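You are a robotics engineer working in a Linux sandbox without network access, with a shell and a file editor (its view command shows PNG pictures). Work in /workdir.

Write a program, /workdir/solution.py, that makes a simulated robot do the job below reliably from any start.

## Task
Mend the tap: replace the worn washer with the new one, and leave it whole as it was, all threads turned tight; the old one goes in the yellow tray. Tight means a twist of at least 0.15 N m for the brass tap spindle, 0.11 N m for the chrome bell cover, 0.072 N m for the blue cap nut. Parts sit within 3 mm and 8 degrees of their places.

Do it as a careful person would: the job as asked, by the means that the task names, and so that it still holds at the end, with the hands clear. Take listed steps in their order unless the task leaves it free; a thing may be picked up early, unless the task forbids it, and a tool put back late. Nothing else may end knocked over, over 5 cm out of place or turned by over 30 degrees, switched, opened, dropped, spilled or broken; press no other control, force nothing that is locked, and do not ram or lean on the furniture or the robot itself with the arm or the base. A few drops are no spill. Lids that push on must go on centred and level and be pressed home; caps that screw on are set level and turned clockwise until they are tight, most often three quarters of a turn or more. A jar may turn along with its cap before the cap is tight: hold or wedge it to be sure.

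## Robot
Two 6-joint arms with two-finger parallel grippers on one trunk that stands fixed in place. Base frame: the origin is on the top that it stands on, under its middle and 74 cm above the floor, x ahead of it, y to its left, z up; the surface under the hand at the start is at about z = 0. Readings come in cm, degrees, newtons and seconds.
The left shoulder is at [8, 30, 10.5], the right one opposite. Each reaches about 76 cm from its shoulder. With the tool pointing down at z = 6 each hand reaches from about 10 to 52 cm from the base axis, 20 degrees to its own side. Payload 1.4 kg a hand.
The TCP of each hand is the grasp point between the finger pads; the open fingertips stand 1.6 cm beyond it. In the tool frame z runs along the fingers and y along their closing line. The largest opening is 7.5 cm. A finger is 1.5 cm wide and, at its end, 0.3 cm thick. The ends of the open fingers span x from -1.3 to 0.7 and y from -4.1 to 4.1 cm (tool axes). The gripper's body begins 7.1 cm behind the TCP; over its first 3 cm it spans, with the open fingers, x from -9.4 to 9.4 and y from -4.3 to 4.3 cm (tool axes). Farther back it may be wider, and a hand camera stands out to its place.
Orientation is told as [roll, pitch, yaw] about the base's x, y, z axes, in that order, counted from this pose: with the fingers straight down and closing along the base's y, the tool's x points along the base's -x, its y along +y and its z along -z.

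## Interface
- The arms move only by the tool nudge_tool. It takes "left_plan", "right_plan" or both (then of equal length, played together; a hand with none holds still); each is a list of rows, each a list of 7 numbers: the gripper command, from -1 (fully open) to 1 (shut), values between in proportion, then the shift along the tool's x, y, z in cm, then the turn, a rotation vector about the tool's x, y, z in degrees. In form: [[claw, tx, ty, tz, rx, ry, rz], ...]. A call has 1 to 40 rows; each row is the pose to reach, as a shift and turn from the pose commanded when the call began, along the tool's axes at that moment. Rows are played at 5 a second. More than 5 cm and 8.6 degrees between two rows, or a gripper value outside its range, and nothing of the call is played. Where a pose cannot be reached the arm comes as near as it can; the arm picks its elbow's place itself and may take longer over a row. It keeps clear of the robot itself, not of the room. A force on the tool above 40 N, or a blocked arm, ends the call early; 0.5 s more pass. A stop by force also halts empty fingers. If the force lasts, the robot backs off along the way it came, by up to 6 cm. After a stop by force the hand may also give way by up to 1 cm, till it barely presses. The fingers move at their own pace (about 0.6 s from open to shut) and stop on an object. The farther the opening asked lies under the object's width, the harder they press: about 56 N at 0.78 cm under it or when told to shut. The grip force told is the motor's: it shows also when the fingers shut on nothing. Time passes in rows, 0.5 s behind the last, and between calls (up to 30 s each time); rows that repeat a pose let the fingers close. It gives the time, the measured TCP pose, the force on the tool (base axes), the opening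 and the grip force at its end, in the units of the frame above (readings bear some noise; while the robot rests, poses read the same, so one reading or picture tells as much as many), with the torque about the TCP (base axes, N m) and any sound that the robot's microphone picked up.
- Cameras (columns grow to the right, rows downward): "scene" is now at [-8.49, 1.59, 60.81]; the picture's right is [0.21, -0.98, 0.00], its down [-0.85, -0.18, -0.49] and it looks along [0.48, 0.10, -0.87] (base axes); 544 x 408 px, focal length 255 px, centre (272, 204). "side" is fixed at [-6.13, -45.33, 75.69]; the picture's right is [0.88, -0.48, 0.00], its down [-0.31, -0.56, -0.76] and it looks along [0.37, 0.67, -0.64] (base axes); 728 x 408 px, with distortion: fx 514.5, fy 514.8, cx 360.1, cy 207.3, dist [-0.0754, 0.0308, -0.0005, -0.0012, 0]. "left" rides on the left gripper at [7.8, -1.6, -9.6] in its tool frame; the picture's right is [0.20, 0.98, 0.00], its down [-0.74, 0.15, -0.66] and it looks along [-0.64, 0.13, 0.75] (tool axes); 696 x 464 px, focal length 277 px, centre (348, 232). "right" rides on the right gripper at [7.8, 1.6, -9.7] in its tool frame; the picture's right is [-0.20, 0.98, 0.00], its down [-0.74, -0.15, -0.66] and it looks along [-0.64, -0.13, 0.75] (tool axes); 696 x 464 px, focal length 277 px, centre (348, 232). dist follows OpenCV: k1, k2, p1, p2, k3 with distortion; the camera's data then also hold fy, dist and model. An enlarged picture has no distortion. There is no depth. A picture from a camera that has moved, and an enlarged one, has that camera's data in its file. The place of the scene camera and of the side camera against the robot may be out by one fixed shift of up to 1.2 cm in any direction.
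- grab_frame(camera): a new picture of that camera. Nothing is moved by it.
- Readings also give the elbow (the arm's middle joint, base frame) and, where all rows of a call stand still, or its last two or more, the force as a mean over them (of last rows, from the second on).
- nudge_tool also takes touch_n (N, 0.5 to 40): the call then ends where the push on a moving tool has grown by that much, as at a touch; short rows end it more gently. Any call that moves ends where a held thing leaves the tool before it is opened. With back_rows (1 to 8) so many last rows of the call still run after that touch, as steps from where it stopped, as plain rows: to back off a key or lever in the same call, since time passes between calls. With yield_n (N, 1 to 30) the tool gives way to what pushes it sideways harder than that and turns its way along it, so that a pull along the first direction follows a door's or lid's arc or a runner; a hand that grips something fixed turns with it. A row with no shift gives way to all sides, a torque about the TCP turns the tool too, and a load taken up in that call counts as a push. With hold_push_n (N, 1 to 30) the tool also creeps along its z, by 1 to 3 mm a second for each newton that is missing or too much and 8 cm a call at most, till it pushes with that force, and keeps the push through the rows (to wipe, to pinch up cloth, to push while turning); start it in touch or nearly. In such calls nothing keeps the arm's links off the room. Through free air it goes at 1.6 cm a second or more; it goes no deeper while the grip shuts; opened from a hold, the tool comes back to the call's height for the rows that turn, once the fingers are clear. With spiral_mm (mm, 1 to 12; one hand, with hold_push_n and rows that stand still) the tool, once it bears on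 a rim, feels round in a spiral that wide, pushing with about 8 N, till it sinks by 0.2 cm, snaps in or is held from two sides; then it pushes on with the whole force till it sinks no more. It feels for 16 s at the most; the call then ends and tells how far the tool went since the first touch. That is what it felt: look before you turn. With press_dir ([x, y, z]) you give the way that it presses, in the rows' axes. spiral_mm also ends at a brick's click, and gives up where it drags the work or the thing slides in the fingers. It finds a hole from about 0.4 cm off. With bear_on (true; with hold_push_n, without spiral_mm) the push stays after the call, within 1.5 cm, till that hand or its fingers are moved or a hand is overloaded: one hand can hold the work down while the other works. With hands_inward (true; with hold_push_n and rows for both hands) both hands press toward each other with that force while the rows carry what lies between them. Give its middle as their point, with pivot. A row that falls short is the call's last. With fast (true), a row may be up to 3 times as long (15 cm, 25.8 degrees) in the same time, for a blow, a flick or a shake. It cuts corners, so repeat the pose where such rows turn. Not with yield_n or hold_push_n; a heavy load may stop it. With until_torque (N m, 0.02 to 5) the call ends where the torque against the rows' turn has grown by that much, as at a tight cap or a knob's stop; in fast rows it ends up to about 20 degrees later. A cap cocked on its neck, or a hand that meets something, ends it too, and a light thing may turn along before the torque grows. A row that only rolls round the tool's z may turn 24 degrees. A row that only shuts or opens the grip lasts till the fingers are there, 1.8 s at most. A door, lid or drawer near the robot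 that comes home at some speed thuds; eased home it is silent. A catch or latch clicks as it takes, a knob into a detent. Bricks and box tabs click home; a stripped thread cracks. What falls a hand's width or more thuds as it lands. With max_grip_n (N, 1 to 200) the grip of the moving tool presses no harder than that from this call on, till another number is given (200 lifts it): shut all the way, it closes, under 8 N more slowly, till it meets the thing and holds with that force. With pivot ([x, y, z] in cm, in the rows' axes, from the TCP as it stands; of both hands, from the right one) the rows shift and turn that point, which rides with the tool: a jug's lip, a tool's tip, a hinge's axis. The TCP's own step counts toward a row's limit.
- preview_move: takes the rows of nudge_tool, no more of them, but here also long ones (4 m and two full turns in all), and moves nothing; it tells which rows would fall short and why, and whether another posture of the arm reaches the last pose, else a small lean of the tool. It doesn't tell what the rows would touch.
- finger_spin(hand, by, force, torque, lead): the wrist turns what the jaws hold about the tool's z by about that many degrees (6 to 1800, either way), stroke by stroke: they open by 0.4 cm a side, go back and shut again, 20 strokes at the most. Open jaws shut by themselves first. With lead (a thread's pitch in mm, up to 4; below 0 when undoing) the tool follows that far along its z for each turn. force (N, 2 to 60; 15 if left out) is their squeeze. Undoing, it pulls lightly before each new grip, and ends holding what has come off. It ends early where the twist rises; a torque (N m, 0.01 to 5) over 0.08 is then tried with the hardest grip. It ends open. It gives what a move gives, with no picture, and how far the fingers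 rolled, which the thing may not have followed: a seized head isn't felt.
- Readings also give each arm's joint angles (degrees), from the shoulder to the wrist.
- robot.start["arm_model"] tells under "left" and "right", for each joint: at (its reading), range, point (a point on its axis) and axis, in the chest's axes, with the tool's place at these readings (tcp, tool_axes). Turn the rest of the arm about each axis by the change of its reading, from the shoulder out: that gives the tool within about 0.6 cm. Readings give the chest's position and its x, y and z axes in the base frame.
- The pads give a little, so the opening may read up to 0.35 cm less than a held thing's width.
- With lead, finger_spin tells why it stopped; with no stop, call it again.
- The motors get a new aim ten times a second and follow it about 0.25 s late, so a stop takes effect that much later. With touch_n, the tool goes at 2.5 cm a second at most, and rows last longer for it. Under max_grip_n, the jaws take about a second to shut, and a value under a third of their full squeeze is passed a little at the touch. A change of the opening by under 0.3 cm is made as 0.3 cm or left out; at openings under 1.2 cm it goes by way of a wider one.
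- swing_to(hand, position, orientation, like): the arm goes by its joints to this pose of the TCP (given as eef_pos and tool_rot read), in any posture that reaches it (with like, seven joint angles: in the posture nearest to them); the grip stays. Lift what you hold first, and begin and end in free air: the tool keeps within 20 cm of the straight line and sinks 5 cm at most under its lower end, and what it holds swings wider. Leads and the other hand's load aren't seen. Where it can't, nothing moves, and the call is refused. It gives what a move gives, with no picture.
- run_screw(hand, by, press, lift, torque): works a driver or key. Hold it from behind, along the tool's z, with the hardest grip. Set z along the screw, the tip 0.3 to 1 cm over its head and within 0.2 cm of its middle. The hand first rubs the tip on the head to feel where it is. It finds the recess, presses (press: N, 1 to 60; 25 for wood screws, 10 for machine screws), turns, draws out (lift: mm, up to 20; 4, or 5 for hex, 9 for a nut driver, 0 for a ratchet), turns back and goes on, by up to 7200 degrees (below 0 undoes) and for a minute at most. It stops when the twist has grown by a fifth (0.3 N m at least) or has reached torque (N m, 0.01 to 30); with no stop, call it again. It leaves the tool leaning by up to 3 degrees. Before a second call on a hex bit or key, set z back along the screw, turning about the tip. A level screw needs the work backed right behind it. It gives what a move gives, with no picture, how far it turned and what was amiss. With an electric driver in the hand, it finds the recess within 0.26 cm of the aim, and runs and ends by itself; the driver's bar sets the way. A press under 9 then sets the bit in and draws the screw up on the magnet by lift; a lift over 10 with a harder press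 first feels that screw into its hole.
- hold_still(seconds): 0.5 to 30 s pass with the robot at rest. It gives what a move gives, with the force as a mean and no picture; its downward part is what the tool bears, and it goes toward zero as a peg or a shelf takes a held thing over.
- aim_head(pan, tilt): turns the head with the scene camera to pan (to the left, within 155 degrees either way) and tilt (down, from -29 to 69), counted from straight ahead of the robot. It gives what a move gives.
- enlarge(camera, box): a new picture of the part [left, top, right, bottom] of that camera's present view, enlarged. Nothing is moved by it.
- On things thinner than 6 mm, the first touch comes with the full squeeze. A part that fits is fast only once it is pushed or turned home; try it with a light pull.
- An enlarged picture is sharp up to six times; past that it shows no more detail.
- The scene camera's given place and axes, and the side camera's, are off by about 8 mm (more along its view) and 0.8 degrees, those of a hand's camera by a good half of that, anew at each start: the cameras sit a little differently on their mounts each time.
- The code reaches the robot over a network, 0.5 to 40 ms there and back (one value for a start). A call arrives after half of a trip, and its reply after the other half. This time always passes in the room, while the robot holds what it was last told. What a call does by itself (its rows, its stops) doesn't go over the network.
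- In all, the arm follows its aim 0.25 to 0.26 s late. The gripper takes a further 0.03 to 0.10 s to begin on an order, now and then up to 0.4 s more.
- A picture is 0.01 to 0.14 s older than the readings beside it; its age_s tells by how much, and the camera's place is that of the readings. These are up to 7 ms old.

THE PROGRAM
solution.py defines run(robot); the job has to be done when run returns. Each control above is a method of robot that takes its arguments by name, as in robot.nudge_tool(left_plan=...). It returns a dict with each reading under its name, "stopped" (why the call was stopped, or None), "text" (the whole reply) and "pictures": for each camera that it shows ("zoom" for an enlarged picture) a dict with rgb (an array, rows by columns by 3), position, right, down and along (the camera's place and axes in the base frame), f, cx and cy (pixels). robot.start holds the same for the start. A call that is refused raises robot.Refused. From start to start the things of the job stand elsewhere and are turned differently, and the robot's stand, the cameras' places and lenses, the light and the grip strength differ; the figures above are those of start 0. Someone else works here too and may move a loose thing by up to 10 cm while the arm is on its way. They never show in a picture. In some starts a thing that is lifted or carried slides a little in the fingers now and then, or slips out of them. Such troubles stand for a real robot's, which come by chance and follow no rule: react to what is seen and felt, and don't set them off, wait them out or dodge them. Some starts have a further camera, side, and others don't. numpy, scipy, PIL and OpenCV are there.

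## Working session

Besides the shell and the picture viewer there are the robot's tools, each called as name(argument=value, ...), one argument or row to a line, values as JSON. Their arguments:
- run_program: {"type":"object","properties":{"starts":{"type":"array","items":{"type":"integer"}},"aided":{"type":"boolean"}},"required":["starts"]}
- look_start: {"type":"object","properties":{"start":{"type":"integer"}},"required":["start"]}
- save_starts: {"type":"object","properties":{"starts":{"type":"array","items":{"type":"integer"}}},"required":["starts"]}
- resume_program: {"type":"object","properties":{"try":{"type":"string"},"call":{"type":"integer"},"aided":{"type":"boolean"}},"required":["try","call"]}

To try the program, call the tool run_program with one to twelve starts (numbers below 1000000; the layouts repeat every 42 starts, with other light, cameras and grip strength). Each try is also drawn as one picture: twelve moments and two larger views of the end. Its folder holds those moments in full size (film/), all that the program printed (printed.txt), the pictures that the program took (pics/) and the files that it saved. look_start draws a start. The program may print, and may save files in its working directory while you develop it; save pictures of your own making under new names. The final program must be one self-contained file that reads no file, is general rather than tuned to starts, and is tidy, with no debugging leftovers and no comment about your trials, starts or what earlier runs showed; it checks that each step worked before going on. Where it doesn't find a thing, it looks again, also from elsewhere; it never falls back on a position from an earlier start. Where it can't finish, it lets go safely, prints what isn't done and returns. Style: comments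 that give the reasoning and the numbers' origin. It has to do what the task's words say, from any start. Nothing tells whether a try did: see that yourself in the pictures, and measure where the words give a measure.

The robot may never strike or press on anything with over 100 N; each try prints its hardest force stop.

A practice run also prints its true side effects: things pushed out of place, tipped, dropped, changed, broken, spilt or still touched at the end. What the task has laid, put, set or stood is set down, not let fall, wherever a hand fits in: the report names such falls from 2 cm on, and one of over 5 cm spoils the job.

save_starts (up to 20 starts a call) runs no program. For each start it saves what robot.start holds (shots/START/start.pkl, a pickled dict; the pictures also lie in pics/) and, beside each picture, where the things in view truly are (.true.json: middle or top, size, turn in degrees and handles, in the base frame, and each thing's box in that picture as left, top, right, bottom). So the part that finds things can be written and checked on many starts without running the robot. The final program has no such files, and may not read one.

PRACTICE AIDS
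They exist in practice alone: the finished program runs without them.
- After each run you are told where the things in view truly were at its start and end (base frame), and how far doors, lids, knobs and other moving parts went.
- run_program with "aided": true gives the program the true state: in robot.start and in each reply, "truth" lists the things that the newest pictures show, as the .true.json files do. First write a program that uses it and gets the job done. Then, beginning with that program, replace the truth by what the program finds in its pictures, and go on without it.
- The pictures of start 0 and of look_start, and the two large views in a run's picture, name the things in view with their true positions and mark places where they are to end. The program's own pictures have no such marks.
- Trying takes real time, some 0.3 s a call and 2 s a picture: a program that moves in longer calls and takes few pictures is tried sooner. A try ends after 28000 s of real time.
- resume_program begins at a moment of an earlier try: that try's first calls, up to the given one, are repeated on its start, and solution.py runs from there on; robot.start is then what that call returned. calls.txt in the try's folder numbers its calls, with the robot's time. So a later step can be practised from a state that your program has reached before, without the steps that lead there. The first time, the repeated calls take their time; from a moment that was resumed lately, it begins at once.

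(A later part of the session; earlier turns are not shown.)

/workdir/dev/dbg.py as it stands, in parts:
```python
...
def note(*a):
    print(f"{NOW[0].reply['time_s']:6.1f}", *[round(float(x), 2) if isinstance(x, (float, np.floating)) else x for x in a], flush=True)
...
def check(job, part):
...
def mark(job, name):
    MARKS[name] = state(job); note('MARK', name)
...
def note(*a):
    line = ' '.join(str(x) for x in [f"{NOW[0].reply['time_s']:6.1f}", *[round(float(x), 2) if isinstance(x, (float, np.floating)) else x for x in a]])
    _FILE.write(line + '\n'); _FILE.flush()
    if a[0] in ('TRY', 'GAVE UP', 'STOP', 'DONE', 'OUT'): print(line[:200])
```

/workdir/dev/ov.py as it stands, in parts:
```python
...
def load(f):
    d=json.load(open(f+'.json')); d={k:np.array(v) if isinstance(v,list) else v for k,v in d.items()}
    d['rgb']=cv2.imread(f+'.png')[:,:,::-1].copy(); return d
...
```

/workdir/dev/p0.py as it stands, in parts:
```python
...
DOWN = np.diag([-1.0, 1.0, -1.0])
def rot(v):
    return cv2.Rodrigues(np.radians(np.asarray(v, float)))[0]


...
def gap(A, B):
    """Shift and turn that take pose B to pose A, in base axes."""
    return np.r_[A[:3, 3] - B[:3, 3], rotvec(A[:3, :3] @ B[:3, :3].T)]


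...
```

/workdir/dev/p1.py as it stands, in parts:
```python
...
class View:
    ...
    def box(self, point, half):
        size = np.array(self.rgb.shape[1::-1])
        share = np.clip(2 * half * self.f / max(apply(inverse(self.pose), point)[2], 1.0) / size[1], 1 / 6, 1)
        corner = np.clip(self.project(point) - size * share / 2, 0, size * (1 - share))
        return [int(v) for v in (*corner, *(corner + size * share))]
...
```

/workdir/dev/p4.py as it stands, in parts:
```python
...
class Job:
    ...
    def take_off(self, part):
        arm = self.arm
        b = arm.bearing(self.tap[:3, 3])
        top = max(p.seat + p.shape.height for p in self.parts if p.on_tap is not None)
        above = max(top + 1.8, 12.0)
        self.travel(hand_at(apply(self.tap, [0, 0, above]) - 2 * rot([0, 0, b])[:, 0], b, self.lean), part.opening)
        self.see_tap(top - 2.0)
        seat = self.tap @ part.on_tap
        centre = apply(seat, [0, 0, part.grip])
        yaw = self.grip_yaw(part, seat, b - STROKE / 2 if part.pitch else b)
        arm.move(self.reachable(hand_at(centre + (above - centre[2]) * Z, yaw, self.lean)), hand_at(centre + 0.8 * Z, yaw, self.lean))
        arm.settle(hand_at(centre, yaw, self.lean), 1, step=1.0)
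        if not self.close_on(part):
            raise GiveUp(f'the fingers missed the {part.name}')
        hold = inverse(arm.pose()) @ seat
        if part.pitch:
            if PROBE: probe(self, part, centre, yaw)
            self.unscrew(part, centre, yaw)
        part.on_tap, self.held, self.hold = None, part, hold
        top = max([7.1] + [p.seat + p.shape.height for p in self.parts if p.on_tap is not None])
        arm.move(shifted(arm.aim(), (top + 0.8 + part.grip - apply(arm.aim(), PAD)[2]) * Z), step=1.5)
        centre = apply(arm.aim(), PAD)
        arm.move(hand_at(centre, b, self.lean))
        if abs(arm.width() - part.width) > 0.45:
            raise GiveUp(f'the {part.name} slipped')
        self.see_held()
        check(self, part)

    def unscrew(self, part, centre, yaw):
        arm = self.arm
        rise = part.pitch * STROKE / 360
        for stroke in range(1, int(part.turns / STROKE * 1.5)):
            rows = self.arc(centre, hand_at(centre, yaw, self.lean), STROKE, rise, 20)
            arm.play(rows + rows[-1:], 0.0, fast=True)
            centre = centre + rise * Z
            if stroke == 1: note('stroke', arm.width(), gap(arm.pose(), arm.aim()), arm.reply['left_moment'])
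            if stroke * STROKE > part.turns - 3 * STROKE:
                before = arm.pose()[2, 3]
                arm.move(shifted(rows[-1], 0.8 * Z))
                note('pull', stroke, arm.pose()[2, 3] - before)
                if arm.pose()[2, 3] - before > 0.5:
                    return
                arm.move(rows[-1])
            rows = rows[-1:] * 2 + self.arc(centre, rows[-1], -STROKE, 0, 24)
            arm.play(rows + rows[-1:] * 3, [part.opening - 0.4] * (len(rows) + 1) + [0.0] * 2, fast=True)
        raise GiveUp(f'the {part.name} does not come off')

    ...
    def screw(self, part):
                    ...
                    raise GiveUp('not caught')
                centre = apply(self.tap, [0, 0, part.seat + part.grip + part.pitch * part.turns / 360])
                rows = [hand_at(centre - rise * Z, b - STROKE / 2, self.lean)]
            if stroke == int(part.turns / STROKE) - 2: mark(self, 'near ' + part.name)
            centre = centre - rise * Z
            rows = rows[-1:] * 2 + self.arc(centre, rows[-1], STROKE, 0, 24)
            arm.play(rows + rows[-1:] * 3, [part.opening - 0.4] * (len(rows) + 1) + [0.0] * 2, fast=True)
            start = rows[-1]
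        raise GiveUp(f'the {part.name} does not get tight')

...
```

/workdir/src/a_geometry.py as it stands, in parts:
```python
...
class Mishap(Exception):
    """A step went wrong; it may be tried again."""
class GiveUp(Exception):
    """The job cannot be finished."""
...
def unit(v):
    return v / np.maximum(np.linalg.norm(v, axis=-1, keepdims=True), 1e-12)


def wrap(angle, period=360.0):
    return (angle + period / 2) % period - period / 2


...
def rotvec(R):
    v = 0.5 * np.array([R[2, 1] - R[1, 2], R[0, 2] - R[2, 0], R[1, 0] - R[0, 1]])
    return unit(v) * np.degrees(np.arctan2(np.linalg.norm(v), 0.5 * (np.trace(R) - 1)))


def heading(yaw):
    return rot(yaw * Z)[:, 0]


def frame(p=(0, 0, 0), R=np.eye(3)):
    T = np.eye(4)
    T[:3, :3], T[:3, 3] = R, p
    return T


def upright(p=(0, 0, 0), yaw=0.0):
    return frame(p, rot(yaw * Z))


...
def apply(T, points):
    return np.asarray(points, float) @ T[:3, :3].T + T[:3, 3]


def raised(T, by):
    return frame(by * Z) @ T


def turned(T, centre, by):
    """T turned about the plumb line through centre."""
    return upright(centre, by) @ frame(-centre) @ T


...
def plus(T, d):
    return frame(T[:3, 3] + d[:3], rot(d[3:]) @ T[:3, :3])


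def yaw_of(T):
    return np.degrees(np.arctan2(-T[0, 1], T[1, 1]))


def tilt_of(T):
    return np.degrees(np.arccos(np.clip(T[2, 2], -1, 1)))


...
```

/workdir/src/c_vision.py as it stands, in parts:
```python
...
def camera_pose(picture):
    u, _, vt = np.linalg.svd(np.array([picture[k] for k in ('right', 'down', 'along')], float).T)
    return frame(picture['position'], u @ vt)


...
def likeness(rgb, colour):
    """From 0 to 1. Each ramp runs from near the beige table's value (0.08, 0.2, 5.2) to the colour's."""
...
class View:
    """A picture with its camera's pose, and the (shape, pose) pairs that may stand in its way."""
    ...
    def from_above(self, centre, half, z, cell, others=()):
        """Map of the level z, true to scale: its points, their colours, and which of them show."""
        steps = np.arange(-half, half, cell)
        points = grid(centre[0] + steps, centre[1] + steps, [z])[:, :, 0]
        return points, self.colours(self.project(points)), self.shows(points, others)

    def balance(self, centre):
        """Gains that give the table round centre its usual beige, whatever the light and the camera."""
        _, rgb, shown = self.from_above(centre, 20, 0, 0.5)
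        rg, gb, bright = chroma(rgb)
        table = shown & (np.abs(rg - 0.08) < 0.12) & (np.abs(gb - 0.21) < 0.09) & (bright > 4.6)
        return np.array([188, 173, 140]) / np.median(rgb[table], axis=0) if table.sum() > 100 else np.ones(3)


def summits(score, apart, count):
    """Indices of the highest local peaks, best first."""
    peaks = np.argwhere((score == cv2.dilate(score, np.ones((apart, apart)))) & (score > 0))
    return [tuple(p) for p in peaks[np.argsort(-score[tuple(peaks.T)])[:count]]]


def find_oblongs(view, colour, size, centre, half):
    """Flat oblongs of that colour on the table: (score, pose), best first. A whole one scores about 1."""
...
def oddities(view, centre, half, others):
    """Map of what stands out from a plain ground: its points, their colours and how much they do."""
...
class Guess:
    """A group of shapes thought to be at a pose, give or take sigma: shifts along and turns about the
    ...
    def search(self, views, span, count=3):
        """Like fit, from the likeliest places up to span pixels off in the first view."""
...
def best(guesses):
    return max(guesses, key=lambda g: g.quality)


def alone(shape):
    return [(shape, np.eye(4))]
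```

```bash
cd /workdir/src; cat > d_arm.py <<'E'
# --------------------------------------------------------------------------------------------- arm

PAD = np.array([0.1, 0.0, 1.1])  # where things are gripped, in tool axes: just short of the fingertips


def hand_at(point, yaw, lean):
    """The tool's pose with the pads at point and the fingers leaning from the plumb line toward yaw."""
    R = rot(yaw * Z) @ rot([0, -lean, 0]) @ DOWN
    return frame(point - R @ PAD, R)


def between(start, end, step, turn):
    """Poses that lead from start to end, at most step cm and turn degrees apart."""
    d = gap(end, start)
    n = 1 + int(max(np.linalg.norm(d[:3]) / step, np.linalg.norm(d[3:]) / turn))
    return [plus(start, d * k / n) for k in range(1, n + 1)]


class Chain:
    """The arm's six joints, from the model that the robot gives."""

    def __init__(self, model, chest):
        self.used = [j for j, (low, high) in enumerate(model['range']) if high > low]
        self.zero, self.limits, points, axes = (np.array(model[key], float)[self.used]
                                                for key in ('at', 'range', 'point', 'axis'))
        self.points, self.axes = points + chest, unit(axes)
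        self.home = frame(np.add(model['tcp'], chest), from_axes(model['tool_axes']))

    def forward(self, q):
        """The tool's pose, and a point on each joint's axis and its direction."""
        T, points, axes = np.eye(4), [], []
        for axis, point, angle in zip(self.axes, self.points, q - self.zero):
            points.append(apply(T, point))
            axes.append(T[:3, :3] @ axis)
            T = T @ frame(point, rot(axis * angle)) @ frame(-point)
        return T @ self.home, np.array(points), np.array(axes)

    def tool(self, q):
        return self.forward(q)[0]

    def inverse(self, T, q):
        for _ in range(40):
            now, points, axes = self.forward(q)
            error = gap(T, now)
            if np.abs(error).max() < 1e-4:
                return q
            J = np.c_[np.radians(np.cross(axes, now[:3, 3] - points)), axes].T
            step = np.linalg.solve(J.T @ J + 1e-5 * np.eye(6), J.T @ error)
            q = q + step * min(1.0, 20 / np.abs(step).max())
        return None


class Arm:
    """The left arm. It takes and gives true poses: those of the joints' readings plus their offsets."""

    def __init__(self, robot):
        self.robot, self.reply = robot, robot.start
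        self.chain = Chain(robot.start['arm_model']['left'], np.array(robot.start['chest position']))
        self.base = self.chain.points[0] * [1, 1, 0]
        self.offsets, self.sent, self.opening = np.zeros(6), self.read(), self.width()

    def read(self):
        roll, pitch, yaw = self.reply['left_tool_rot']
        return frame(self.reply['left_eef_pos'], rot([0, 0, yaw]) @ rot([0, pitch, 0]) @ rot([roll, 0, 0]) @ DOWN)

    def width(self):
        return self.reply['left_grip_width']

    def twist(self):
        """Torque against a clockwise turn."""
        return self.reply['left_moment'][2]

    def joints(self, told):
        q = np.array(self.reply['left_joint angles'])[self.chain.used]
        exact = self.chain.inverse(told, q)
        return q if exact is None else exact

    def corrected(self, told):
        return self.chain.tool(self.joints(told) + self.offsets)

    def pose(self):
        return self.corrected(self.read())

    def aim(self):
        return self.corrected(self.sent)

    def bearing(self, point):
        return np.degrees(np.arctan2(*(point - self.base)[1::-1]))

    def radius(self, point):
        return np.linalg.norm((point - self.base)[..., :2], axis=-1)

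    def solve(self, T, margin=2.0):
        """The readings for pose T with the elbow up, or None if a joint gets within margin of its stop."""
        q = self.chain.inverse(T, np.array([-self.bearing(T[:3, 3]), 15, 80, 65, 90, 0]))
        low, high = self.chain.limits.T + self.offsets
        return q - self.offsets if q is not None and np.all((q > low + margin) & (q < high - margin)) else None

    def reaches(self, *poses):
        return all(self.solve(T) is not None for T in poses)

    def reachable(self, T):
        """T, tipped outward about the pads as far as the wrist needs: it can't point down when high up."""
        pad = apply(T, PAD)
        for extra in range(0, 60, 2):
            tipped = frame(pad, rot(extra * heading(self.bearing(pad) - 90))) @ frame(-pad) @ T
            if self.reaches(tipped):
                return tipped
        raise Mishap('a place is out of reach')

    def play(self, poses, opening=None, **options):
        """One row for each pose. Tells whether the torque stop has ended it; any other stop is a mishap."""
        openings = np.broadcast_to(self.opening if opening is None else opening, len(poses))
        rows = []
        for T, width in zip(poses, openings):
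            q = self.solve(T, 0.0)
            if q is None:
                raise Mishap('a pose is out of reach')
            order = self.chain.tool(q)
            step = inverse(self.sent) @ order
            rows.append([float(v) for v in (1 - width / 3.75, *step[:3, 3], *rotvec(step[:3, :3]))])
        try:
            self.reply = self.robot.nudge_tool(left_plan=rows, **options)
        except self.robot.Refused as refusal:
            raise Mishap(f'a move was refused: {refusal}')
        self.sent, self.opening, stopped = order, float(openings[-1]), self.reply['stopped']
        if 'short' in self.reply['text']: note('SHORT', self.reply['text'][:300])  #D
        astray = np.linalg.norm(gap(self.read(), order)[:3]) > 2.0  # the softness gives 1 cm at most
        if stopped or astray:
            self.trim()
            if 'torque' not in (stopped or ''):
                raise Mishap(stopped or 'the hand did not get to its place')
        return bool(stopped)

    def move(self, *goals, step=3.5, opening=None):
        poses = [self.aim()]
        for goal in goals:
            poses += between(poses[-1], goal, step, 7.5)
        poses = poses[1:] + poses[-1:]
        for k in range(0, len(poses), 40):
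            self.play(poses[k:k + 40], opening)

    def grip(self, opening, **options):
        self.play([self.aim()] * 2, opening, **options)

    def trim(self):
        """Counts further moves from where the hand is. In free air that cancels its sag."""
        self.sent = self.read()

    def settle(self, goal, tries=2, step=3.5):
        """Goes to goal in free air. Corrections come from above, as a move of 1 mm sticks in the joints."""
        self.move(goal, step=step)
        for _ in range(tries):
            if np.abs(gap(goal, self.pose())[:3]).max() < 0.05:
                break
            self.trim()
            self.play([raised(goal, 0.3), goal, goal])

    def rise(self, by, step=0.4):
        """Aims so much above the hand's present height, and tells how far the hand went."""
        before, aim = self.pose()[2, 3], self.aim()
        self.move(raised(aim, before + by - aim[2, 3]), step=step)
        return self.pose()[2, 3] - before

    def hand(self, tool, width):
        """(shape, pose) of the fingers and the palm."""
        return [(FINGERS[0], tool @ frame([0, width / 2, 0])), (FINGERS[1], tool @ frame([0, -width / 2, 0])),
                (PALM, tool)]

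    def links(self):
        """Rough (shape, pose) of the arm, for what it hides from the scene camera."""
        tool, points, _ = self.chain.forward(self.joints(self.read()) + self.offsets)
        ends = [self.base, *points[1:4], apply(tool, -4 * Z)]
        return [(LINK, frame(a + t * (b - a))) for a, b in zip(ends, ends[1:]) for t in np.linspace(0, 1, 5)]

E
cat > e_world.py <<'E'
# ------------------------------------------------------------------------------------------- world

@dataclass(eq=False)
class Part:
    """Heights are those of the part's underside above the table, but for grip."""
    name: str
    shape: Shape
    colour: str
    seat: float           # on the whole tap
    grip: float           # where the pads hold it, above its underside
    width: float          # between the pads there
    opening: float        # of the fingers that come for it
    period: float = 0     # turn after which it looks the same; 0 for a round part
    ledges: tuple = ()    # where it may catch on its way onto the tap
    mouth: float = 0      # where its thread starts
    pitch: float = 0
    tight: float = 0
    on_tap: object = None  # its pose in the tap's frame, while it is on there
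    pose: object = None    # its pose while it stands or lies loose
    near: object = None    # where to look first when neither is known

    def grip_yaw(self, pose, wanted):
        """The hand's yaw nearest to the wanted one that meets two flats, or goes between the arms."""
        return wanted + wrap(yaw_of(pose) + self.period / 2 - wanted, self.period) if self.period else wanted

    def turns(self, count):
        return self.period * (np.arange(count) - count // 2) / count if self.period else [0.0]


WORK = np.array([30.0, 10.0, 0.0])  # the middle of the table that the left arm reaches
PLATE, TRAY = (14.0, 12.5), (12.0, 10.0)


class World:
    """What is known of the things, and the ways to find out. Places are in the arm's calibrated frame."""

    def __init__(self, robot):
        self.robot, self.arm = robot, Arm(robot)
        self.cap = Part('cap nut', CAP, 'blue', 13.3, 0.75, 2.0, 3.6, mouth=13.79, pitch=0.08, tight=0.072)
        self.handle = Part('handle', HANDLE, 'chrome', 12.1, 0.75, 2.6, 5.0, 90, (14.0, 12.95))
        self.bell = Part('bell cover', BELL, 'chrome', 6.2, 1.25, 4.3, 6.0, 0, (9.3, 8.4, 7.4), 6.66, 0.15, 0.11)
        self.spindle = Part('spindle', SPINDLE, 'brass', 6.4, 1.6, 2.37, 4.2, 60, (9.0,), 7.02, 0.15, 0.15)
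        self.worn = Part('worn washer', WORN, 'dark', 5.55, 2.65, 0.6, 2.6, ledges=(7.0,))
        self.new = Part('new washer', NEW, 'red', 5.55, 2.65, 0.6, 2.6, ledges=(7.0,))
        self.parts = [self.cap, self.handle, self.bell, self.spindle, self.worn, self.new]
        for part in self.parts[:-1]:
            part.on_tap = frame(part.seat * Z)
        self.tap = self.tray = self.held = self.hold = None  # hold is the held part's pose in the tool's frame
        self.told_mount = inverse(self.arm.read()) @ camera_pose(robot.start['pictures']['left'])
        self.mount, self.scene_error = self.told_mount, np.eye(4)
        self.gains = {'scene': View(robot.start['pictures']['scene']).balance(WORK, 18), 'left': 1.0}

    def stack(self, but=None):
        return alone(HOLDER) + [(p.shape, p.on_tap) for p in self.parts if p.on_tap is not None and p is not but]

    def top(self, but=None):
        return max(T[2, 3] + shape.height for shape, T in self.stack(but))

    def axis(self, height):
        return apply(self.tap, height * Z)

    def carried(self):
        return self.arm.pose() @ self.hold

    def foot(self):
        return apply(inverse(self.tap), self.carried()[:3, 3])[2]

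    def things(self, but=None):
        """(shape, pose) of all that is known, apart from one part, or from the 'tap' with all on it."""
        found = [(p.shape, p.pose) for p in self.parts if p.pose is not None and p is not but]
        if self.tap is not None and but != 'tap':
            found += [(shape, self.tap @ T) for shape, T in self.stack(but)]
        if self.held not in (None, but):
            found.append((self.held.shape, self.carried()))
        return found

    def clearance(self, tool, opening, part):
        """How near the hand would come to the other things, to the arm's own base or, fingers apart, the table."""
        body = apply(tool, BODY)
        hand = np.vstack([body] + [apply(T, shape.cloud) for shape, T in self.arm.hand(tool, opening)[:2]])
        others = cKDTree(np.vstack([apply(T, shape.cloud) for shape, T in self.things(part)]))
        return min(others.query(hand)[0].min(), self.arm.radius(body).min() - 6.0, body[:, 2].min() - 0.5)

    def travel(self, goal, opening=None):
        """Up, across at a height that clears the tap and a standing spindle by 2 cm, and down."""
        arm = self.arm
        clear = max(self.top(), SPINDLE.height) + 2.1 + (self.held.grip if self.held else 0)
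        start, end = (raised(T, max(0.0, clear - apply(T, PAD)[2])) for T in (arm.aim(), goal))
        arm.move(*map(arm.reachable, [start, *between(start, end, 7, 15), goal]), opening=opening)

    # Pictures.

    def view(self, camera, picture):
        arm = self.arm
        if camera == 'scene':
            view = View(picture, self.gains[camera], self.scene_error @ camera_pose(picture), arm.links())
        else:
            tool = arm.corrected(camera_pose(picture) @ inverse(self.told_mount))
            view = View(picture, self.gains[camera], tool @ self.mount, arm.hand(tool, arm.width()))
        view.camera = camera
        return view

    def look(self, camera='left'):
        return self.view(camera, self.robot.grab_frame(camera=camera)['pictures'][camera])

    def closer(self, view, point, half):
        return self.view(view.camera, self.robot.enlarge(camera=view.camera, box=view.box(point, half))['pictures']['zoom'])

    def overviews(self, near, cameras=('scene', 'left')):
        """Views of the table round a place: from where the arm is, then from others, so that it hides other parts."""
        arm = self.arm
        for turn in (None, 40, -35, 0, 75, -70):
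            if turn is not None:
                bearing = np.clip(arm.bearing(near) + turn, -80, 75)
                self.travel(hand_at(arm.base + 22 * heading(bearing) + 18 * Z, bearing - 0.6 * turn, 10))
            for camera in cameras:
                view = self.look(camera)
                yield self.closer(view, near, 27) if camera == 'scene' else view

    # The tap.

    def find_tap(self, cameras=('scene', 'left')):
        """Looks for the green plate, and tries the tap on it all four ways round."""
        for view in self.overviews(WORK, cameras):
            for _, plate in find_oblongs(view, 'green', PLATE, WORK, 32):
                close = self.closer(view, plate[:3, 3] + 6 * Z, 12)
                guess = best(Guess(self.stack(), plate @ upright(yaw=turn), plate, [2, 2, 0.01, 0.01, 0.01, 6],
                                   self.things('tap')).search([close], 40, 2) for turn in (0, 90, 180, 270))
                log('find_tap', guess, [close])  #D
                if guess.quality > 0.5:
                    return guess.pose
        raise GiveUp('the tap is nowhere to be seen')

    def see_tap(self, height):
        """Refits the tap. Gives the views: the whole picture, and a close one of that height."""
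        wide, first = self.look(), upright(self.tap[:3, 3], yaw_of(self.tap))
        guess = Guess(self.stack(), first, frame(self.axis(8)), [1.5, 1.5, 0.3, 0.5, 0.5, 5], self.things('tap'))
        if guess.search([wide], 25).quality < 0.4:
            log('tap lost', guess, [wide])  #D
            raise TapMoved('the tap is not where it was')
        views = [wide, self.closer(wide, apply(guess.pose, height * Z), 3.5)]
        self.tap = guess.fit(views, (6, 4, 3)).pose
        log('tap', guess, views)  #D
        return views

    def survey(self):
        """Calibrates the hand camera's mount and the joints' offsets from four views of the tap."""
        arm, seen = self.arm, []
        for back, height, turn in ((6, 18.5, 0), (2, 18, -50), (2, 18, 50), (7, 15, 0)):
            bearing = arm.bearing(self.axis(0))
            self.travel(hand_at(self.axis(height) - back * heading(bearing), bearing + turn, 26), 7.5)
            view = self.look()
            if not seen:
                self.gains['left'] = self.gains['left'] * view.balance(self.axis(0), 13)
                view, tips = self.view('left', view.picture), self.closer(view, apply(arm.pose(), 0.5 * Z), 3.4)
            guess = Guess(self.stack(), self.tap, arm.pose(), [1.2] * 3 + [4] * 3).search([view], 70, 4)
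            log('survey', guess, [view])  #D
            if guess.quality < 0.45:
                raise TapMoved('the hand camera does not show the tap')
            seen.append((view, arm.joints(arm.read()), inverse(guess.pose) @ view.pose))
        self.find_fingers([view for view, _, _ in seen] + [tips])

        def misfit(x):  # a view is good to 0.1 cm and 0.35 degrees; the offsets are a few degrees
            tap = upright([x[6], x[7], 0], x[8])
            return np.concatenate([gap(arm.chain.tool(q + x[:6]), tap @ camera @ inverse(self.mount))
                                   / ([0.1] * 3 + [0.35] * 3) for _, q, camera in seen] + [x[:6] / 2.5])
        found = least_squares(misfit, np.r_[np.zeros(6), self.axis(0)[:2], yaw_of(self.tap)], loss='soft_l1', f_scale=2)
        note('offsets', found.x, 'cost', found.cost)  #D
        if found.cost > 40:
            raise TapMoved('the views of the tap do not agree')
        arm.offsets, self.tap = found.x[:6], upright([*found.x[6:8], 0], found.x[8])

    def find_fingers(self, views):
        """The fingers, 7.5 cm apart, tell where the camera sits on the hand. Its depth is the least sure."""
        views = [View(v.picture, self.gains['left'], self.told_mount, alone(ROOTS)) for v in views]
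        fingers, ray = self.arm.hand(np.eye(4), self.arm.width())[:2], unit(PAD - self.told_mount[:3, 3])
        guess = best(Guess(fingers, frame(depth * ray), self.told_mount, [0.35] * 3 + [0.3] * 3)
                     .search(views[k:] + views[:k], 20, 1) for depth in (-1, -0.5, 0, 0.5, 1) for k in (0, 1))
        log('fingers', guess, views)  #D
        if guess.quality < 0.6:
            raise Mishap('the hand camera does not show the fingertips')
        self.mount = inverse(guess.pose) @ self.told_mount

    # The parts.

    def see_on_tap(self, part, heights):
        """Tells whether the part is on the tap near one of these heights, and if so notes how."""
        last, part.on_tap = part.on_tap, None
        try:
            views = self.see_tap(np.mean(heights) + min(part.shape.height / 2 + 1.5, 2.5) - 1)
        finally:
            part.on_tap = last
        play = 0.1 if part in (self.new, self.worn) else 0.04
        yaw = 0.0 if last is None else yaw_of(last)
        guess = best(Guess(alone(part.shape), self.tap @ upright(z * Z, yaw + turn), frame(self.axis(z)),
                           [play, play, 0.3, 0.5, 0.5, 10 if part.period else 0.01], self.things(part))
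                     .fit(views, (12, 8, 5, 3)) for z in heights for turn in part.turns(3))
        log('on tap', guess, views, part)  #D
        if guess.quality > 0.4:
            T = inverse(self.tap) @ guess.pose
            part.on_tap = upright(T[2, 3] * Z, yaw_of(T))
        return guess.quality > 0.4

    def see_held(self, views=None):
        """Refits the held part. It is taken to have slid only if that fits clearly better."""
        part, pose = self.held, self.carried()
        if views is None:
            wide = self.look()
            views = [wide, self.closer(wide, apply(pose, part.shape.middle), part.shape.size * 0.6 + 0.6)]
        tool = views[0].pose @ inverse(self.mount)
        about, spin = upright(apply(tool, PAD), yaw_of(tool)), 8 if part.period else 0.01

        def attempt(tip, sigma, span):
            start = about @ frame(R=rot([0, tip, 0])) @ inverse(about) @ tool @ self.hold
            return Guess(alone(part.shape), start, about, sigma, self.things(part)).search(views, span)
        guess = attempt(0, [0.4, 0.12, 0.4, 1.0, 1.5, spin], 15)
        if guess.quality < 0.75:
            slid = best(attempt(tip, [0.8, 0.12, 0.8, 2.0, 8.0, spin], 25) for tip in (-15, 0, 15))
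            note('slid?', guess.quality, slid.quality, slid.x)  #D
            guess = slid if slid.quality > guess.quality + 0.12 else guess
        log('held', guess, views, part)  #D
        if guess.quality > 0.35:
            self.hold = inverse(tool) @ guess.pose

    def see_loose(self, part):
        """Refits a loose part with the hand camera, and tells how far it was off."""
        wide, tilt = self.look(), 0.7 if tilt_of(part.pose) < 10 else 6
        guess = Guess(alone(part.shape), part.pose, frame(apply(part.pose, part.grip * Z)),
                      [1.5, 1.5, 0.3, tilt, tilt, 8 if part.period or tilt > 1 else 0.01], self.things(part))
        guess.search([wide], 45)
        close = self.closer(wide, apply(guess.pose, part.shape.middle), part.shape.size * 0.6 + 0.6)
        guess.fit([wide, close])
        log('loose', guess, [wide, close], part)  #D
        if guess.quality < 0.4:
            part.near, part.pose = part.pose[:3, 3], None
            raise Mishap(f'the {part.name} is not where it was')
        part.pose = guess.pose
        return np.linalg.norm(guess.x[:2])

    def find(self, part):
        """Searches the table for a part: what stands out there is enlarged and tried in each way it can rest."""
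        near = (WORK if part.near is None else part.near) * [1, 1, 0]
        for view in self.overviews(near):
            for place in self.suspects(view, part, near):
                close = self.closer(view, place + Z, part.shape.size * 0.6 + 2)
                guess = best(Guess(alone(part.shape), pose, frame(place + Z), [1.5, 1.5, 0.3, tilt, tilt, 15],
                                   self.things(part)).search([close], 60, 2) for pose, tilt in rests(part, place))
                log('find', guess, [close], part)  #D
                if guess.quality > 0.6:
                    part.pose = guess.pose
                    return
        raise GiveUp(f'the {part.name} is nowhere to be seen')

    def suspects(self, view, part, near):
        points, rgb, odd = oddities(view, near, 28, self.things(part))
        like = likeness(rgb, part.colour)
        if part.colour == 'chrome':
            like = 1 - np.max([likeness(rgb, colour) for colour in ('green', 'yellow', 'blue', 'red')], axis=0)
        score = cv2.GaussianBlur((np.minimum(odd, 60) * like).astype(np.float32), (0, 0), part.shape.size)
        score *= np.exp(-0.5 * (np.linalg.norm(points - near, axis=2) / 25) ** 2)
        places = [points[p] * [1, 1, 0] for p in summits(score - 4, 21, 3)]
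        note('suspects', part.name, view.camera, np.array(places), [round(float(score[p]), 1) for p in summits(score - 4, 21, 3)])  #D
        # The plate is 1.35 high; elsewhere the floor is the table or a tray's, 0.5 above it.
        on_plate = [np.all(np.abs(apply(inverse(self.tap), p)[:2]) < np.divide(PLATE, 2)) for p in places]
        return [p + (1.35 if high else 0.25) * Z for p, high in zip(places, on_plate)]

    # Places to put things.

    def find_tray(self):
        for view in self.overviews(WORK + [0, -15, 0]):
            for score, tray in find_oblongs(view, 'yellow', TRAY, WORK + [0, -15, 0], 30):
                note('tray', score, tray[:3, 3], yaw_of(tray))  #D
                if score > 0.6:
                    self.tray = tray
                    return
        raise GiveUp('the yellow tray is nowhere to be seen')

    def free_spots(self):
        """Places with 5 cm of bare table all round, nearest to the tap first. The leaflet stands behind it."""
        tap = self.axis(0)
        for view in self.overviews(tap, ['scene']):
            points, rgb, shown = view.from_above(tap, 36, 0, 0.4, self.things())
            bare = np.pad(shown & (likeness(cv2.medianBlur(rgb, 3), 'table') > 0.5), 1).astype(np.uint8)
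            room = 0.4 * cv2.distanceTransform(bare, cv2.DIST_L2, 5)[1:-1, 1:-1]
            radius = self.arm.radius(points)
            spots = points[(room > 5) & (radius > 22) & (radius < 45) & (points[..., 0] < tap[0] + 3)][::9]
            log_map('spots', rgb, bare[1:-1, 1:-1], room > 5)  #D
            yield from sorted(spots, key=lambda p: np.linalg.norm(p - tap))


def rests(part, place):
    """The poses in which a part may rest with its middle over place, and by how much their tilt is unsure."""
    poses = [(upright(yaw=turn), 0.7) for turn in part.turns(3)]
    for T, tilt in poses:
        points = apply(T, part.shape.cloud)
        yield frame(place - [*apply(T, part.shape.middle)[:2], points[:, 2].min()]) @ T, tilt

E
cat > f_job.py <<'E'
# --------------------------------------------------------------------------------------------- job

SWING = 60  # strokes go from this far on one side of the arm's plane to as far on the other
# Offsets tried in turn where a part catches: (outward, sideways). A fit takes in about 0.12 either way.
PECKS = [(0, 0), (-0.15, 0), (0.15, 0), (0, 0.13), (0, -0.13), (-0.3, 0), (0.3, 0), (-0.15, 0.13), (-0.15, -0.13),
         (0.15, 0.13), (0.15, -0.13), (0, 0), (-0.45, 0), (0.45, 0)]
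# Turns tried where the handle catches on the square; it takes in about 4 degrees either way.
TWISTS = [0, 6, -6, 0, 12, -12, 30, -30, 24, -24, 36, -36, 18, -18, 42, -42]


class Job(World):
    """The handling. Each step goes on from whatever is known, so it can be tried again after a mishap."""

    def steps(self):
        off = [self.cap, self.handle, self.bell, self.spindle]
        return ([('look the things over', self.prepare, ())]
                + [(f'take off the {p.name}', self.put_aside, (p,)) for p in off]
                + [('put the worn washer in the yellow tray', self.discard, (self.worn,))]
                + [(f'fit the {p.name}', self.fit, (p,)) for p in [self.new] + off[::-1]]
                + [('take the hand away', self.withdraw, ())])

    def persist(self, step, arguments):
        mishap = None
        for _ in range(8):
            try:
                if mishap:
                    self.recover(mishap)
                return step(*arguments)
            except Mishap as error:
                mishap = error
                print(f'Trying again: {mishap}.')
                mark(self, 'mishap', error)  #D
        raise GiveUp(mishap)

    def recover(self, mishap):
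        """Gets the hand into free air, with its part if that is still in the fingers and comes along."""
        arm, part = self.arm, self.held
        if part and not (self.grips(part) and arm.rise(1.0) > 0.5):
            part.near, self.held = self.carried()[:3, 3], None
        if not self.held:
            arm.grip(max(arm.opening, min(arm.width() + 1.5, 7.5)))
        self.travel(arm.aim() if apply(arm.aim(), PAD)[2] > 17 else raised(arm.aim(), 17 - apply(arm.aim(), PAD)[2]))
        arm.trim()
        if isinstance(mishap, TapMoved):
            self.tap = self.find_tap()

    def prepare(self):
        if self.tap is None:
            self.tap = self.find_tap()
            # The right hand isn't needed, and may stand near the yellow tray: 14 cm to the right it is clear.
            self.robot.nudge_tool(right_plan=[[-1, k, -3.5 * k, 0, 0, 0, 0] for k in (1, 2, 3, 4)])
        self.survey()
        self.scene_error = self.tap @ inverse(self.find_tap(['scene'])) @ self.scene_error
        self.find_tray()
        self.find(self.new)
        check(self, self.new)  #D

    def withdraw(self):
        arm = self.arm
        self.travel(hand_at(arm.base + 26 * heading(20) + 19 * Z, 20, 10), 7.5)

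    # Gripping and setting down.

    def grips(self, part):
        return abs(self.arm.width() - part.width) < 0.5

    def carrying(self, place, yaw):
        """The hand's pose, with that yaw, that has the held part upright at place."""
        T = inverse(self.hold)
        return upright(place, yaw - yaw_of(T)) @ T

    def lean_for(self, part):
        """The least lean at which the wrist can do all that the part needs on the tap, with 2 degrees to spare."""
        bearing, low, high = self.arm.bearing(self.axis(0)), part.seat + part.grip, self.top(part) + 1.3 + part.grip
        needs = [(self.axis(z), bearing + turn) for z, turn in ((low + 1.3, -64), (low + 1.3, 64), (high, -46), (high, 46))]
        if part is self.worn:
            needs.append((self.tray_spot() + (part.grip + 1) * Z, self.arm.bearing(self.tray_spot())))
        for lean in range(10, 38, 2):
            if self.arm.reaches(*(hand_at(point, yaw, lean) for point, yaw in needs)):
                break
        return lean + 2

    def grasp(self, part, tool, pose):
        """Comes down round the part from where the hand is, and grips it."""
        arm = self.arm
        arm.move(arm.reachable(raised(tool, apply(arm.aim(), PAD)[2] - apply(tool, PAD)[2])), raised(tool, 0.8), step=2.5)
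        arm.settle(tool, step=1.0)
        hold = inverse(arm.pose()) @ pose
        arm.grip(0.0, max_grip_n=25)
        note('closed', part.name, arm.width())  #D
        if not self.grips(part):
            raise Mishap(f'the fingers missed the {part.name}')
        hold[1, 3] -= apply(hold, part.grip * Z)[1]  # the fingers draw it to their middle
        return hold

    def fetch(self, part):
        """Gets the part into the hand from wherever it is."""
        if self.held is part:
            return self.see_held()
        if part.on_tap is None and part.pose is None:
            self.seek(part)
        if part.on_tap is not None:
            self.take_off(part)
        else:
            self.pick_up(part)
        if not self.grips(part):
            raise Mishap(f'the {part.name} has slipped')
        self.see_held()
        check(self, part)  #D

    def seek(self, part):
        """Finds a lost part. If it was lost at the tap, it may be on there."""
        if part.near is not None and np.linalg.norm((part.near - self.axis(0))[:2]) < 3:
            self.go_over_tap(part)
            if self.see_on_tap(part, [part.seat, *part.ledges] + [part.mouth] * bool(part.pitch)):
                return
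        self.find(part)

    def go_over_tap(self, part):
        bearing = self.arm.bearing(self.axis(0))
        height = max(self.top(), part.seat + part.shape.height, 10.2) + 1.8
        self.travel(hand_at(self.axis(height) - 2 * heading(bearing), bearing, self.lean_for(part)), part.opening)

    def take_off(self, part):
        arm = self.arm
        self.go_over_tap(part)
        if not self.see_on_tap(part, [part.on_tap[2, 3]]):
            part.near, part.on_tap = self.axis(0), None
            raise Mishap(f'the {part.name} is not seen on the tap')
        bearing, lean, pose = arm.bearing(self.axis(0)), self.lean_for(part), self.tap @ part.on_tap
        yaw = part.grip_yaw(pose, bearing - SWING + part.period / 2 if part.pitch else bearing)
        hold = self.grasp(part, hand_at(apply(pose, part.grip * Z), yaw, lean), pose)
        if part.pitch:
            hold = self.unscrew(part, lean)
        part.on_tap, self.held, self.hold = None, part, hold
        arm.rise(self.top() + 0.8 - self.foot(), 1.5)
        arm.move(turned(arm.aim(), self.axis(0), wrap(bearing - yaw_of(arm.aim()))))

    def pick_up(self, part):
        """Picks up a standing part from the side that leaves the most room."""
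        arm, lean = self.arm, self.lean_for(part)
        for _ in range(3):
            centre = apply(part.pose, part.grip * Z)
            bearing = arm.bearing(centre)
            tools = [hand_at(centre, part.grip_yaw(part.pose, bearing + turn), lean) for turn in (0, 30, -30, 60, -60, 90, -90)]
            tools = [T for T in tools if arm.reaches(T, raised(T, 3))] or [arm.reachable(tools[0])]
            tool = max(tools, key=lambda T: min(self.clearance(T, part.opening, part), 1.5))
            self.travel(frame((part.shape.height + 2.5 - part.grip) * Z - heading(yaw_of(tool))) @ tool, part.opening)
            before = part.pose
            if self.see_loose(part) < 1.2:
                break
        tool = frame(apply(part.pose, part.grip * Z) - centre) @ turned(tool, centre, wrap(yaw_of(part.pose) - yaw_of(before)))
        self.hold = self.grasp(part, tool, part.pose)
        self.held, part.pose = part, None
        arm.rise(3, 1.5)

    def set_down(self, place):
        """Lowers the held part till the ground bears it, takes the push off, lets go and looks."""
        arm, part, yaw = self.arm, self.held, self.arm.bearing(place)
        self.travel(self.carrying(place + 1.5 * Z, yaw))
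        self.see_held()
        arm.move(arm.reachable(self.carrying(place + 0.7 * Z, yaw)))
        arm.trim()
        for _ in range(5):
            arm.move(raised(arm.aim(), -0.45), step=0.25)
            if gap(arm.pose(), arm.aim())[2] > 0.3:
                break
        else:
            raise Mishap(f'the {part.name} finds no ground')
        pose = self.carried()
        note('set', part.name, pose[:3, 3] - place, tilt_of(pose), gap(arm.pose(), arm.aim()))  #D
        arm.move(raised(arm.pose(), -0.1))
        arm.grip(part.opening)
        self.held, part.pose = None, upright(pose[:3, 3], yaw_of(pose))
        arm.move(arm.reachable(raised(arm.aim(), part.shape.height - part.grip + 2.0)), step=2.0)
        self.see_loose(part)
        check(self, part)  #D

    def park(self):
        """Stands the held part on the table, where the hand has room now and when it comes back for it."""
        arm, part = self.arm, self.held
        for place in self.free_spots():
            if all(p.pose is None or np.linalg.norm(p.pose[:3, 3] - place) > 8 for p in self.parts):
                tool = self.carrying(place, arm.bearing(place))
                if self.clearance(tool, 7.5, part) > 1.5 and arm.reaches(tool, raised(tool, 3)):
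                    return self.set_down(place)
        raise GiveUp(f'there is no room for the {part.name}')

    def put_aside(self, part):
        if part.pose is None or self.held:
            self.fetch(part)
            self.park()

    def tray_spot(self):
        """1.5 cm to the arm's side of the yellow tray's middle, on its floor."""
        return self.tray[:3, 3] + 0.4 * Z - 1.5 * heading(self.arm.bearing(self.tray[:3, 3]))

    def in_tray(self, part):
        return part.pose is not None and np.all(np.abs(apply(inverse(self.tray) @ part.pose, part.shape.middle)[:2])
                                                < np.divide(TRAY, 2) - 1)

    def discard(self, part):
        arm = self.arm
        if part.on_tap is None and part.pose is None and not self.held:
            self.seek(part)
        if not self.in_tray(part):
            self.fetch(part)
            bearing = arm.bearing(self.tray_spot())
            self.travel(self.carrying(self.tray_spot() + 7 * Z - 4 * heading(bearing), bearing))
            found = find_oblongs(self.look(), 'yellow', TRAY, self.tray[:3, 3], 16)
            note('tray', [(s, T[:3, 3] - self.tray[:3, 3]) for s, T in found])  #D
            if not found or found[0][0] < 0.4:
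                self.find_tray()
                raise Mishap('the yellow tray is not where it was')
            self.tray = found[0][1]
            self.set_down(self.tray_spot())
        if not self.in_tray(part):
            raise Mishap(f'the {part.name} is not in the yellow tray')

    # Threads. The gripped part counts as on the tap, and its pose there follows the strokes.

    def swing(self):
        return wrap(yaw_of(self.arm.aim()) - self.arm.bearing(self.axis(0)))

    def arc(self, start, by, rise, step):
        n = max(1, int(np.ceil(abs(by) / step - 0.2)))
        return [raised(turned(start, self.axis(0), by * k / n), rise * k / n) for k in range(1, n + 1)]

    def turn(self, part, by, step, **options):
        """Turns the gripped part along its thread; above 0 undoes. Tells whether the torque stopped it."""
        arm, before = self.arm, self.swing()
        rows = self.arc(arm.aim(), by, part.pitch * by / 360, step)
        stopped = arm.play(rows + rows[-1:], 0.0, fast=step > 8, **options)
        by = self.swing() - before
        part.on_tap = upright(part.pitch * by / 360 * Z, by) @ part.on_tap
        if not self.grips(part):
            raise Mishap(f'the fingers came off the {part.name}')
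        return stopped

    def regrip(self, part, way, lean):
        """Lets go, and grips again as many of the hexagon's flats farther that way as the wrist allows."""
        arm = self.arm
        start = hand_at(self.axis(part.on_tap[2, 3] + part.grip), yaw_of(arm.aim()), lean)
        rows = [arm.aim()] * 2 + self.arc(start, way * 60 * ((SWING + 3 - way * self.swing()) // 60), 0, 20)
        arm.play(rows + rows[-1:] * 3, [part.opening - 0.4] * (len(rows) + 1) + [0.0] * 2, fast=True)

    def follows_pull(self):
        """A free part follows a light pull; one on its thread gives 0.1 cm at most."""
        arm, aim = self.arm, self.arm.aim()
        went = arm.rise(0.7)
        if 0.2 < went < 0.5:
            went += arm.rise(0.7)
        note('pull', went)  #D
        if went < 0.5:
            arm.move(aim)
        return went >= 0.5

    def unscrew(self, part, lean):
        """Strokes till the part comes away; gives its pose in the hand."""
        arm = self.arm
        while part.on_tap[2, 3] < part.mouth + 0.4:
            self.turn(part, SWING - self.swing(), 20)
            hold = inverse(arm.pose()) @ self.tap @ part.on_tap
            # It is pulled before the fingers let go, from a turn before the thread's end or the view's 0.15.
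            if part.on_tap[2, 3] > part.mouth - part.pitch - 0.05 and self.follows_pull():
                note('off', part.name, part.on_tap[2, 3])  #D
                return hold
            self.regrip(part, -1, lean)
        raise Mishap(f'the {part.name} does not come off')

    def start_thread(self, part):
        """Presses the part on its thread with some 3 N and turns clockwise, till it holds against a pull."""
        arm = self.arm
        for k, aside in enumerate(PECKS):
            if k or not part.ledges:
                self.align(part.mouth + 0.55, aside)
            arm.move(raised(arm.aim(), part.mouth - 0.45 - self.foot()), step=0.3)
            low = self.foot()  #D
            rows = self.arc(arm.aim(), -SWING - self.swing(), 0, 8)
            arm.play(rows + rows[-1:], until_torque=0.4)
            pose = inverse(self.tap) @ self.carried()
            note('TRY', 'thread', part.name, aside, low, self.foot())  #D
            if not self.follows_pull():
                self.held, part.on_tap = None, upright((part.mouth - part.pitch / 4) * Z, yaw_of(pose))
                return
        raise Mishap(f'the {part.name} does not take its thread')

    def screw_down(self, part):
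        """Fast strokes, slow ones for the last turn or so, and short steps once the torque grows."""
        arm, lean, idle = self.arm, self.lean_for(part), []
        while part.on_tap[2, 3] > part.seat - 0.3:
            self.regrip(part, 1, lean)
            far = part.on_tap[2, 3] > part.seat + 1.1 * part.pitch
            stopped = self.turn(part, -SWING - self.swing(), 20 if far else 7, until_torque=0.5 if far else part.tight + 0.08)
            note('stroke', part.name, part.on_tap[2, 3], stopped, arm.twist(), arm.width(), gap(arm.pose(), arm.aim()))  #D
            if not stopped:
                idle.append(arm.twist())
            elif self.tighten(part, lean, np.median(idle or [0.1])):
                return
        raise Mishap(f'the {part.name} does not get tight')

    def tighten(self, part, lean, idle):
        """The arm twists back after a stop, so the end is made in steps of 4 degrees (0.04 N m), let go under load.

        The reading has a noise of 0.04 N m, on top of the joints' friction: hence 60 % more than is asked, twice.
        """
        arm, goal = self.arm, idle + 1.6 * part.tight + 0.04
        arm.grip(0.0, max_grip_n=45)  # with 25 N the fingers would ride over the hexagon's corners
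        for _ in range(16):
            if self.swing() < -SWING:
                self.regrip(part, 1, lean)
            self.turn(part, -4, 4)
            note('snug', part.name, self.swing(), arm.twist(), goal, arm.width())  #D
            if arm.twist() > goal:
                arm.grip(0.0)
                if arm.twist() > goal - 0.03:
                    return True
        return False

    # Putting parts on.

    def align(self, height, aside, twist=0.0):
        """Brings the held part's underside onto the tap's axis at that height, by sight."""
        arm, part = self.arm, self.held
        bearing = arm.bearing(self.axis(0))

        def goal():
            yaw = bearing + (SWING - 20 if part.pitch else 0)  # leaves 100 degrees to start the thread
            if part is self.handle:
                yaw += wrap(yaw_of(self.tap @ self.square) + twist - yaw_of(self.carrying(0 * Z, yaw) @ self.hold), 90)
            return self.carrying(self.axis(height) + rot(bearing * Z) @ [*aside, 0], yaw)
        for _ in range(2):
            arm.settle(goal())
            self.see_held(self.see_tap(height + 0.5))
            miss = (goal() @ self.hold - self.carried())[:2, 3]
            note('align', part.name, height, miss)  #D
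            if np.linalg.norm(miss) < 0.05:
                return
        arm.settle(goal())

    def see_square(self, view):
        """The hexagon's turn leaves three choices for that of the spindle's square."""
        close, spindle = self.closer(view, self.axis(12.8), 1.5), self.tap @ self.spindle.on_tap
        guesses = [Guess(alone(SQUARE), spindle @ upright(yaw=turn), frame(self.axis(12.6)),
                         [0.05, 0.05, 0.05, 0.01, 0.01, 3], self.things()).fit([close], (10, 6, 4, 3)) for turn in (0, 30, 60)]
        note('square', [(round(g.quality, 2), round(yaw_of(g.pose))) for g in guesses])  #D
        log('square', best(guesses), [close])  #D
        self.square = inverse(self.tap) @ best(guesses).pose

    def feel_past(self, ledge, aligned):
        """Lowers the held part past a ledge with 5 N at most; where it catches, tries again a little aside."""
        arm, part = self.arm, self.held
        on_square = part is self.handle and ledge == part.ledges[-1]
        for aside, twist in [((0, 0), t) for t in TWISTS] if on_square else [(a, 0) for a in PECKS]:
            if not aligned:
                self.align(ledge + 0.35, aside, twist)
            arm.move(raised(arm.aim(), ledge - 0.7 - self.foot()), step=0.3)
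            note('TRY', part.name, ledge, aside, twist, self.foot())  #D
            if self.foot() < ledge - 0.35:
                return
            aligned = False
            arm.rise(0.4)
        raise Mishap(f'the {part.name} does not go on')

    def fit(self, part):
        arm = self.arm
        self.fetch(part)
        bearing, above = arm.bearing(self.axis(0)), self.top() + 1.2
        self.travel(self.carrying(self.axis(above), bearing))
        views = self.see_tap(above - 0.5)
        self.see_held(views)
        if part is self.handle:
            self.see_square(views[0])
        arm.move(arm.reachable(self.carrying(self.axis(above), bearing)))
        for k, ledge in enumerate(part.ledges):
            self.feel_past(ledge, k > 0)
        if part.pitch:
            self.start_thread(part)
            self.screw_down(part)
        else:
            arm.move(raised(arm.aim(), part.seat - 0.4 - self.foot()), step=0.3)
            note('seated', self.foot())  #D
            if self.foot() > part.seat + 0.3:
                raise Mishap(f'the {part.name} does not reach its seat')
            self.held, part.on_tap = None, upright(part.seat * Z, yaw_of(inverse(self.tap) @ self.carried()))
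        arm.grip(part.opening)
        self.go_over_tap(part)
        if not self.see_on_tap(part, [part.seat]) or abs(part.on_tap[2, 3] - part.seat) > 0.25:
            raise Mishap(f'the {part.name} is not on its seat')
        part.on_tap[2, 3] = part.seat
        check(self, part)  #D

    def let_go(self):
        """After a failure: stands down what the hand holds, and takes the hand away."""
        try:
            self.recover(None)
            if self.held:
                self.park()
            self.withdraw()
        except (Mishap, GiveUp) as error:
            print(f'The hand could not be taken clear: {error}.')


def run(robot):
    job = Job(robot)
    steps = job.steps()
    job, steps = debug_start(job, steps)  #D
    for k, (name, step, arguments) in enumerate(steps):
        try:
            mark(job, name)  #D
            job.persist(step, arguments)
        except GiveUp as reason:
            print(f'Giving up: {reason}. Not done: {"; ".join(name for name, _, _ in steps[k:])}.')
            note('GAVE UP', reason)  #D
            return job.let_go()
    print('The tap is mended.')
    note('DONE')  #D
E
```

```text
(no output)
```

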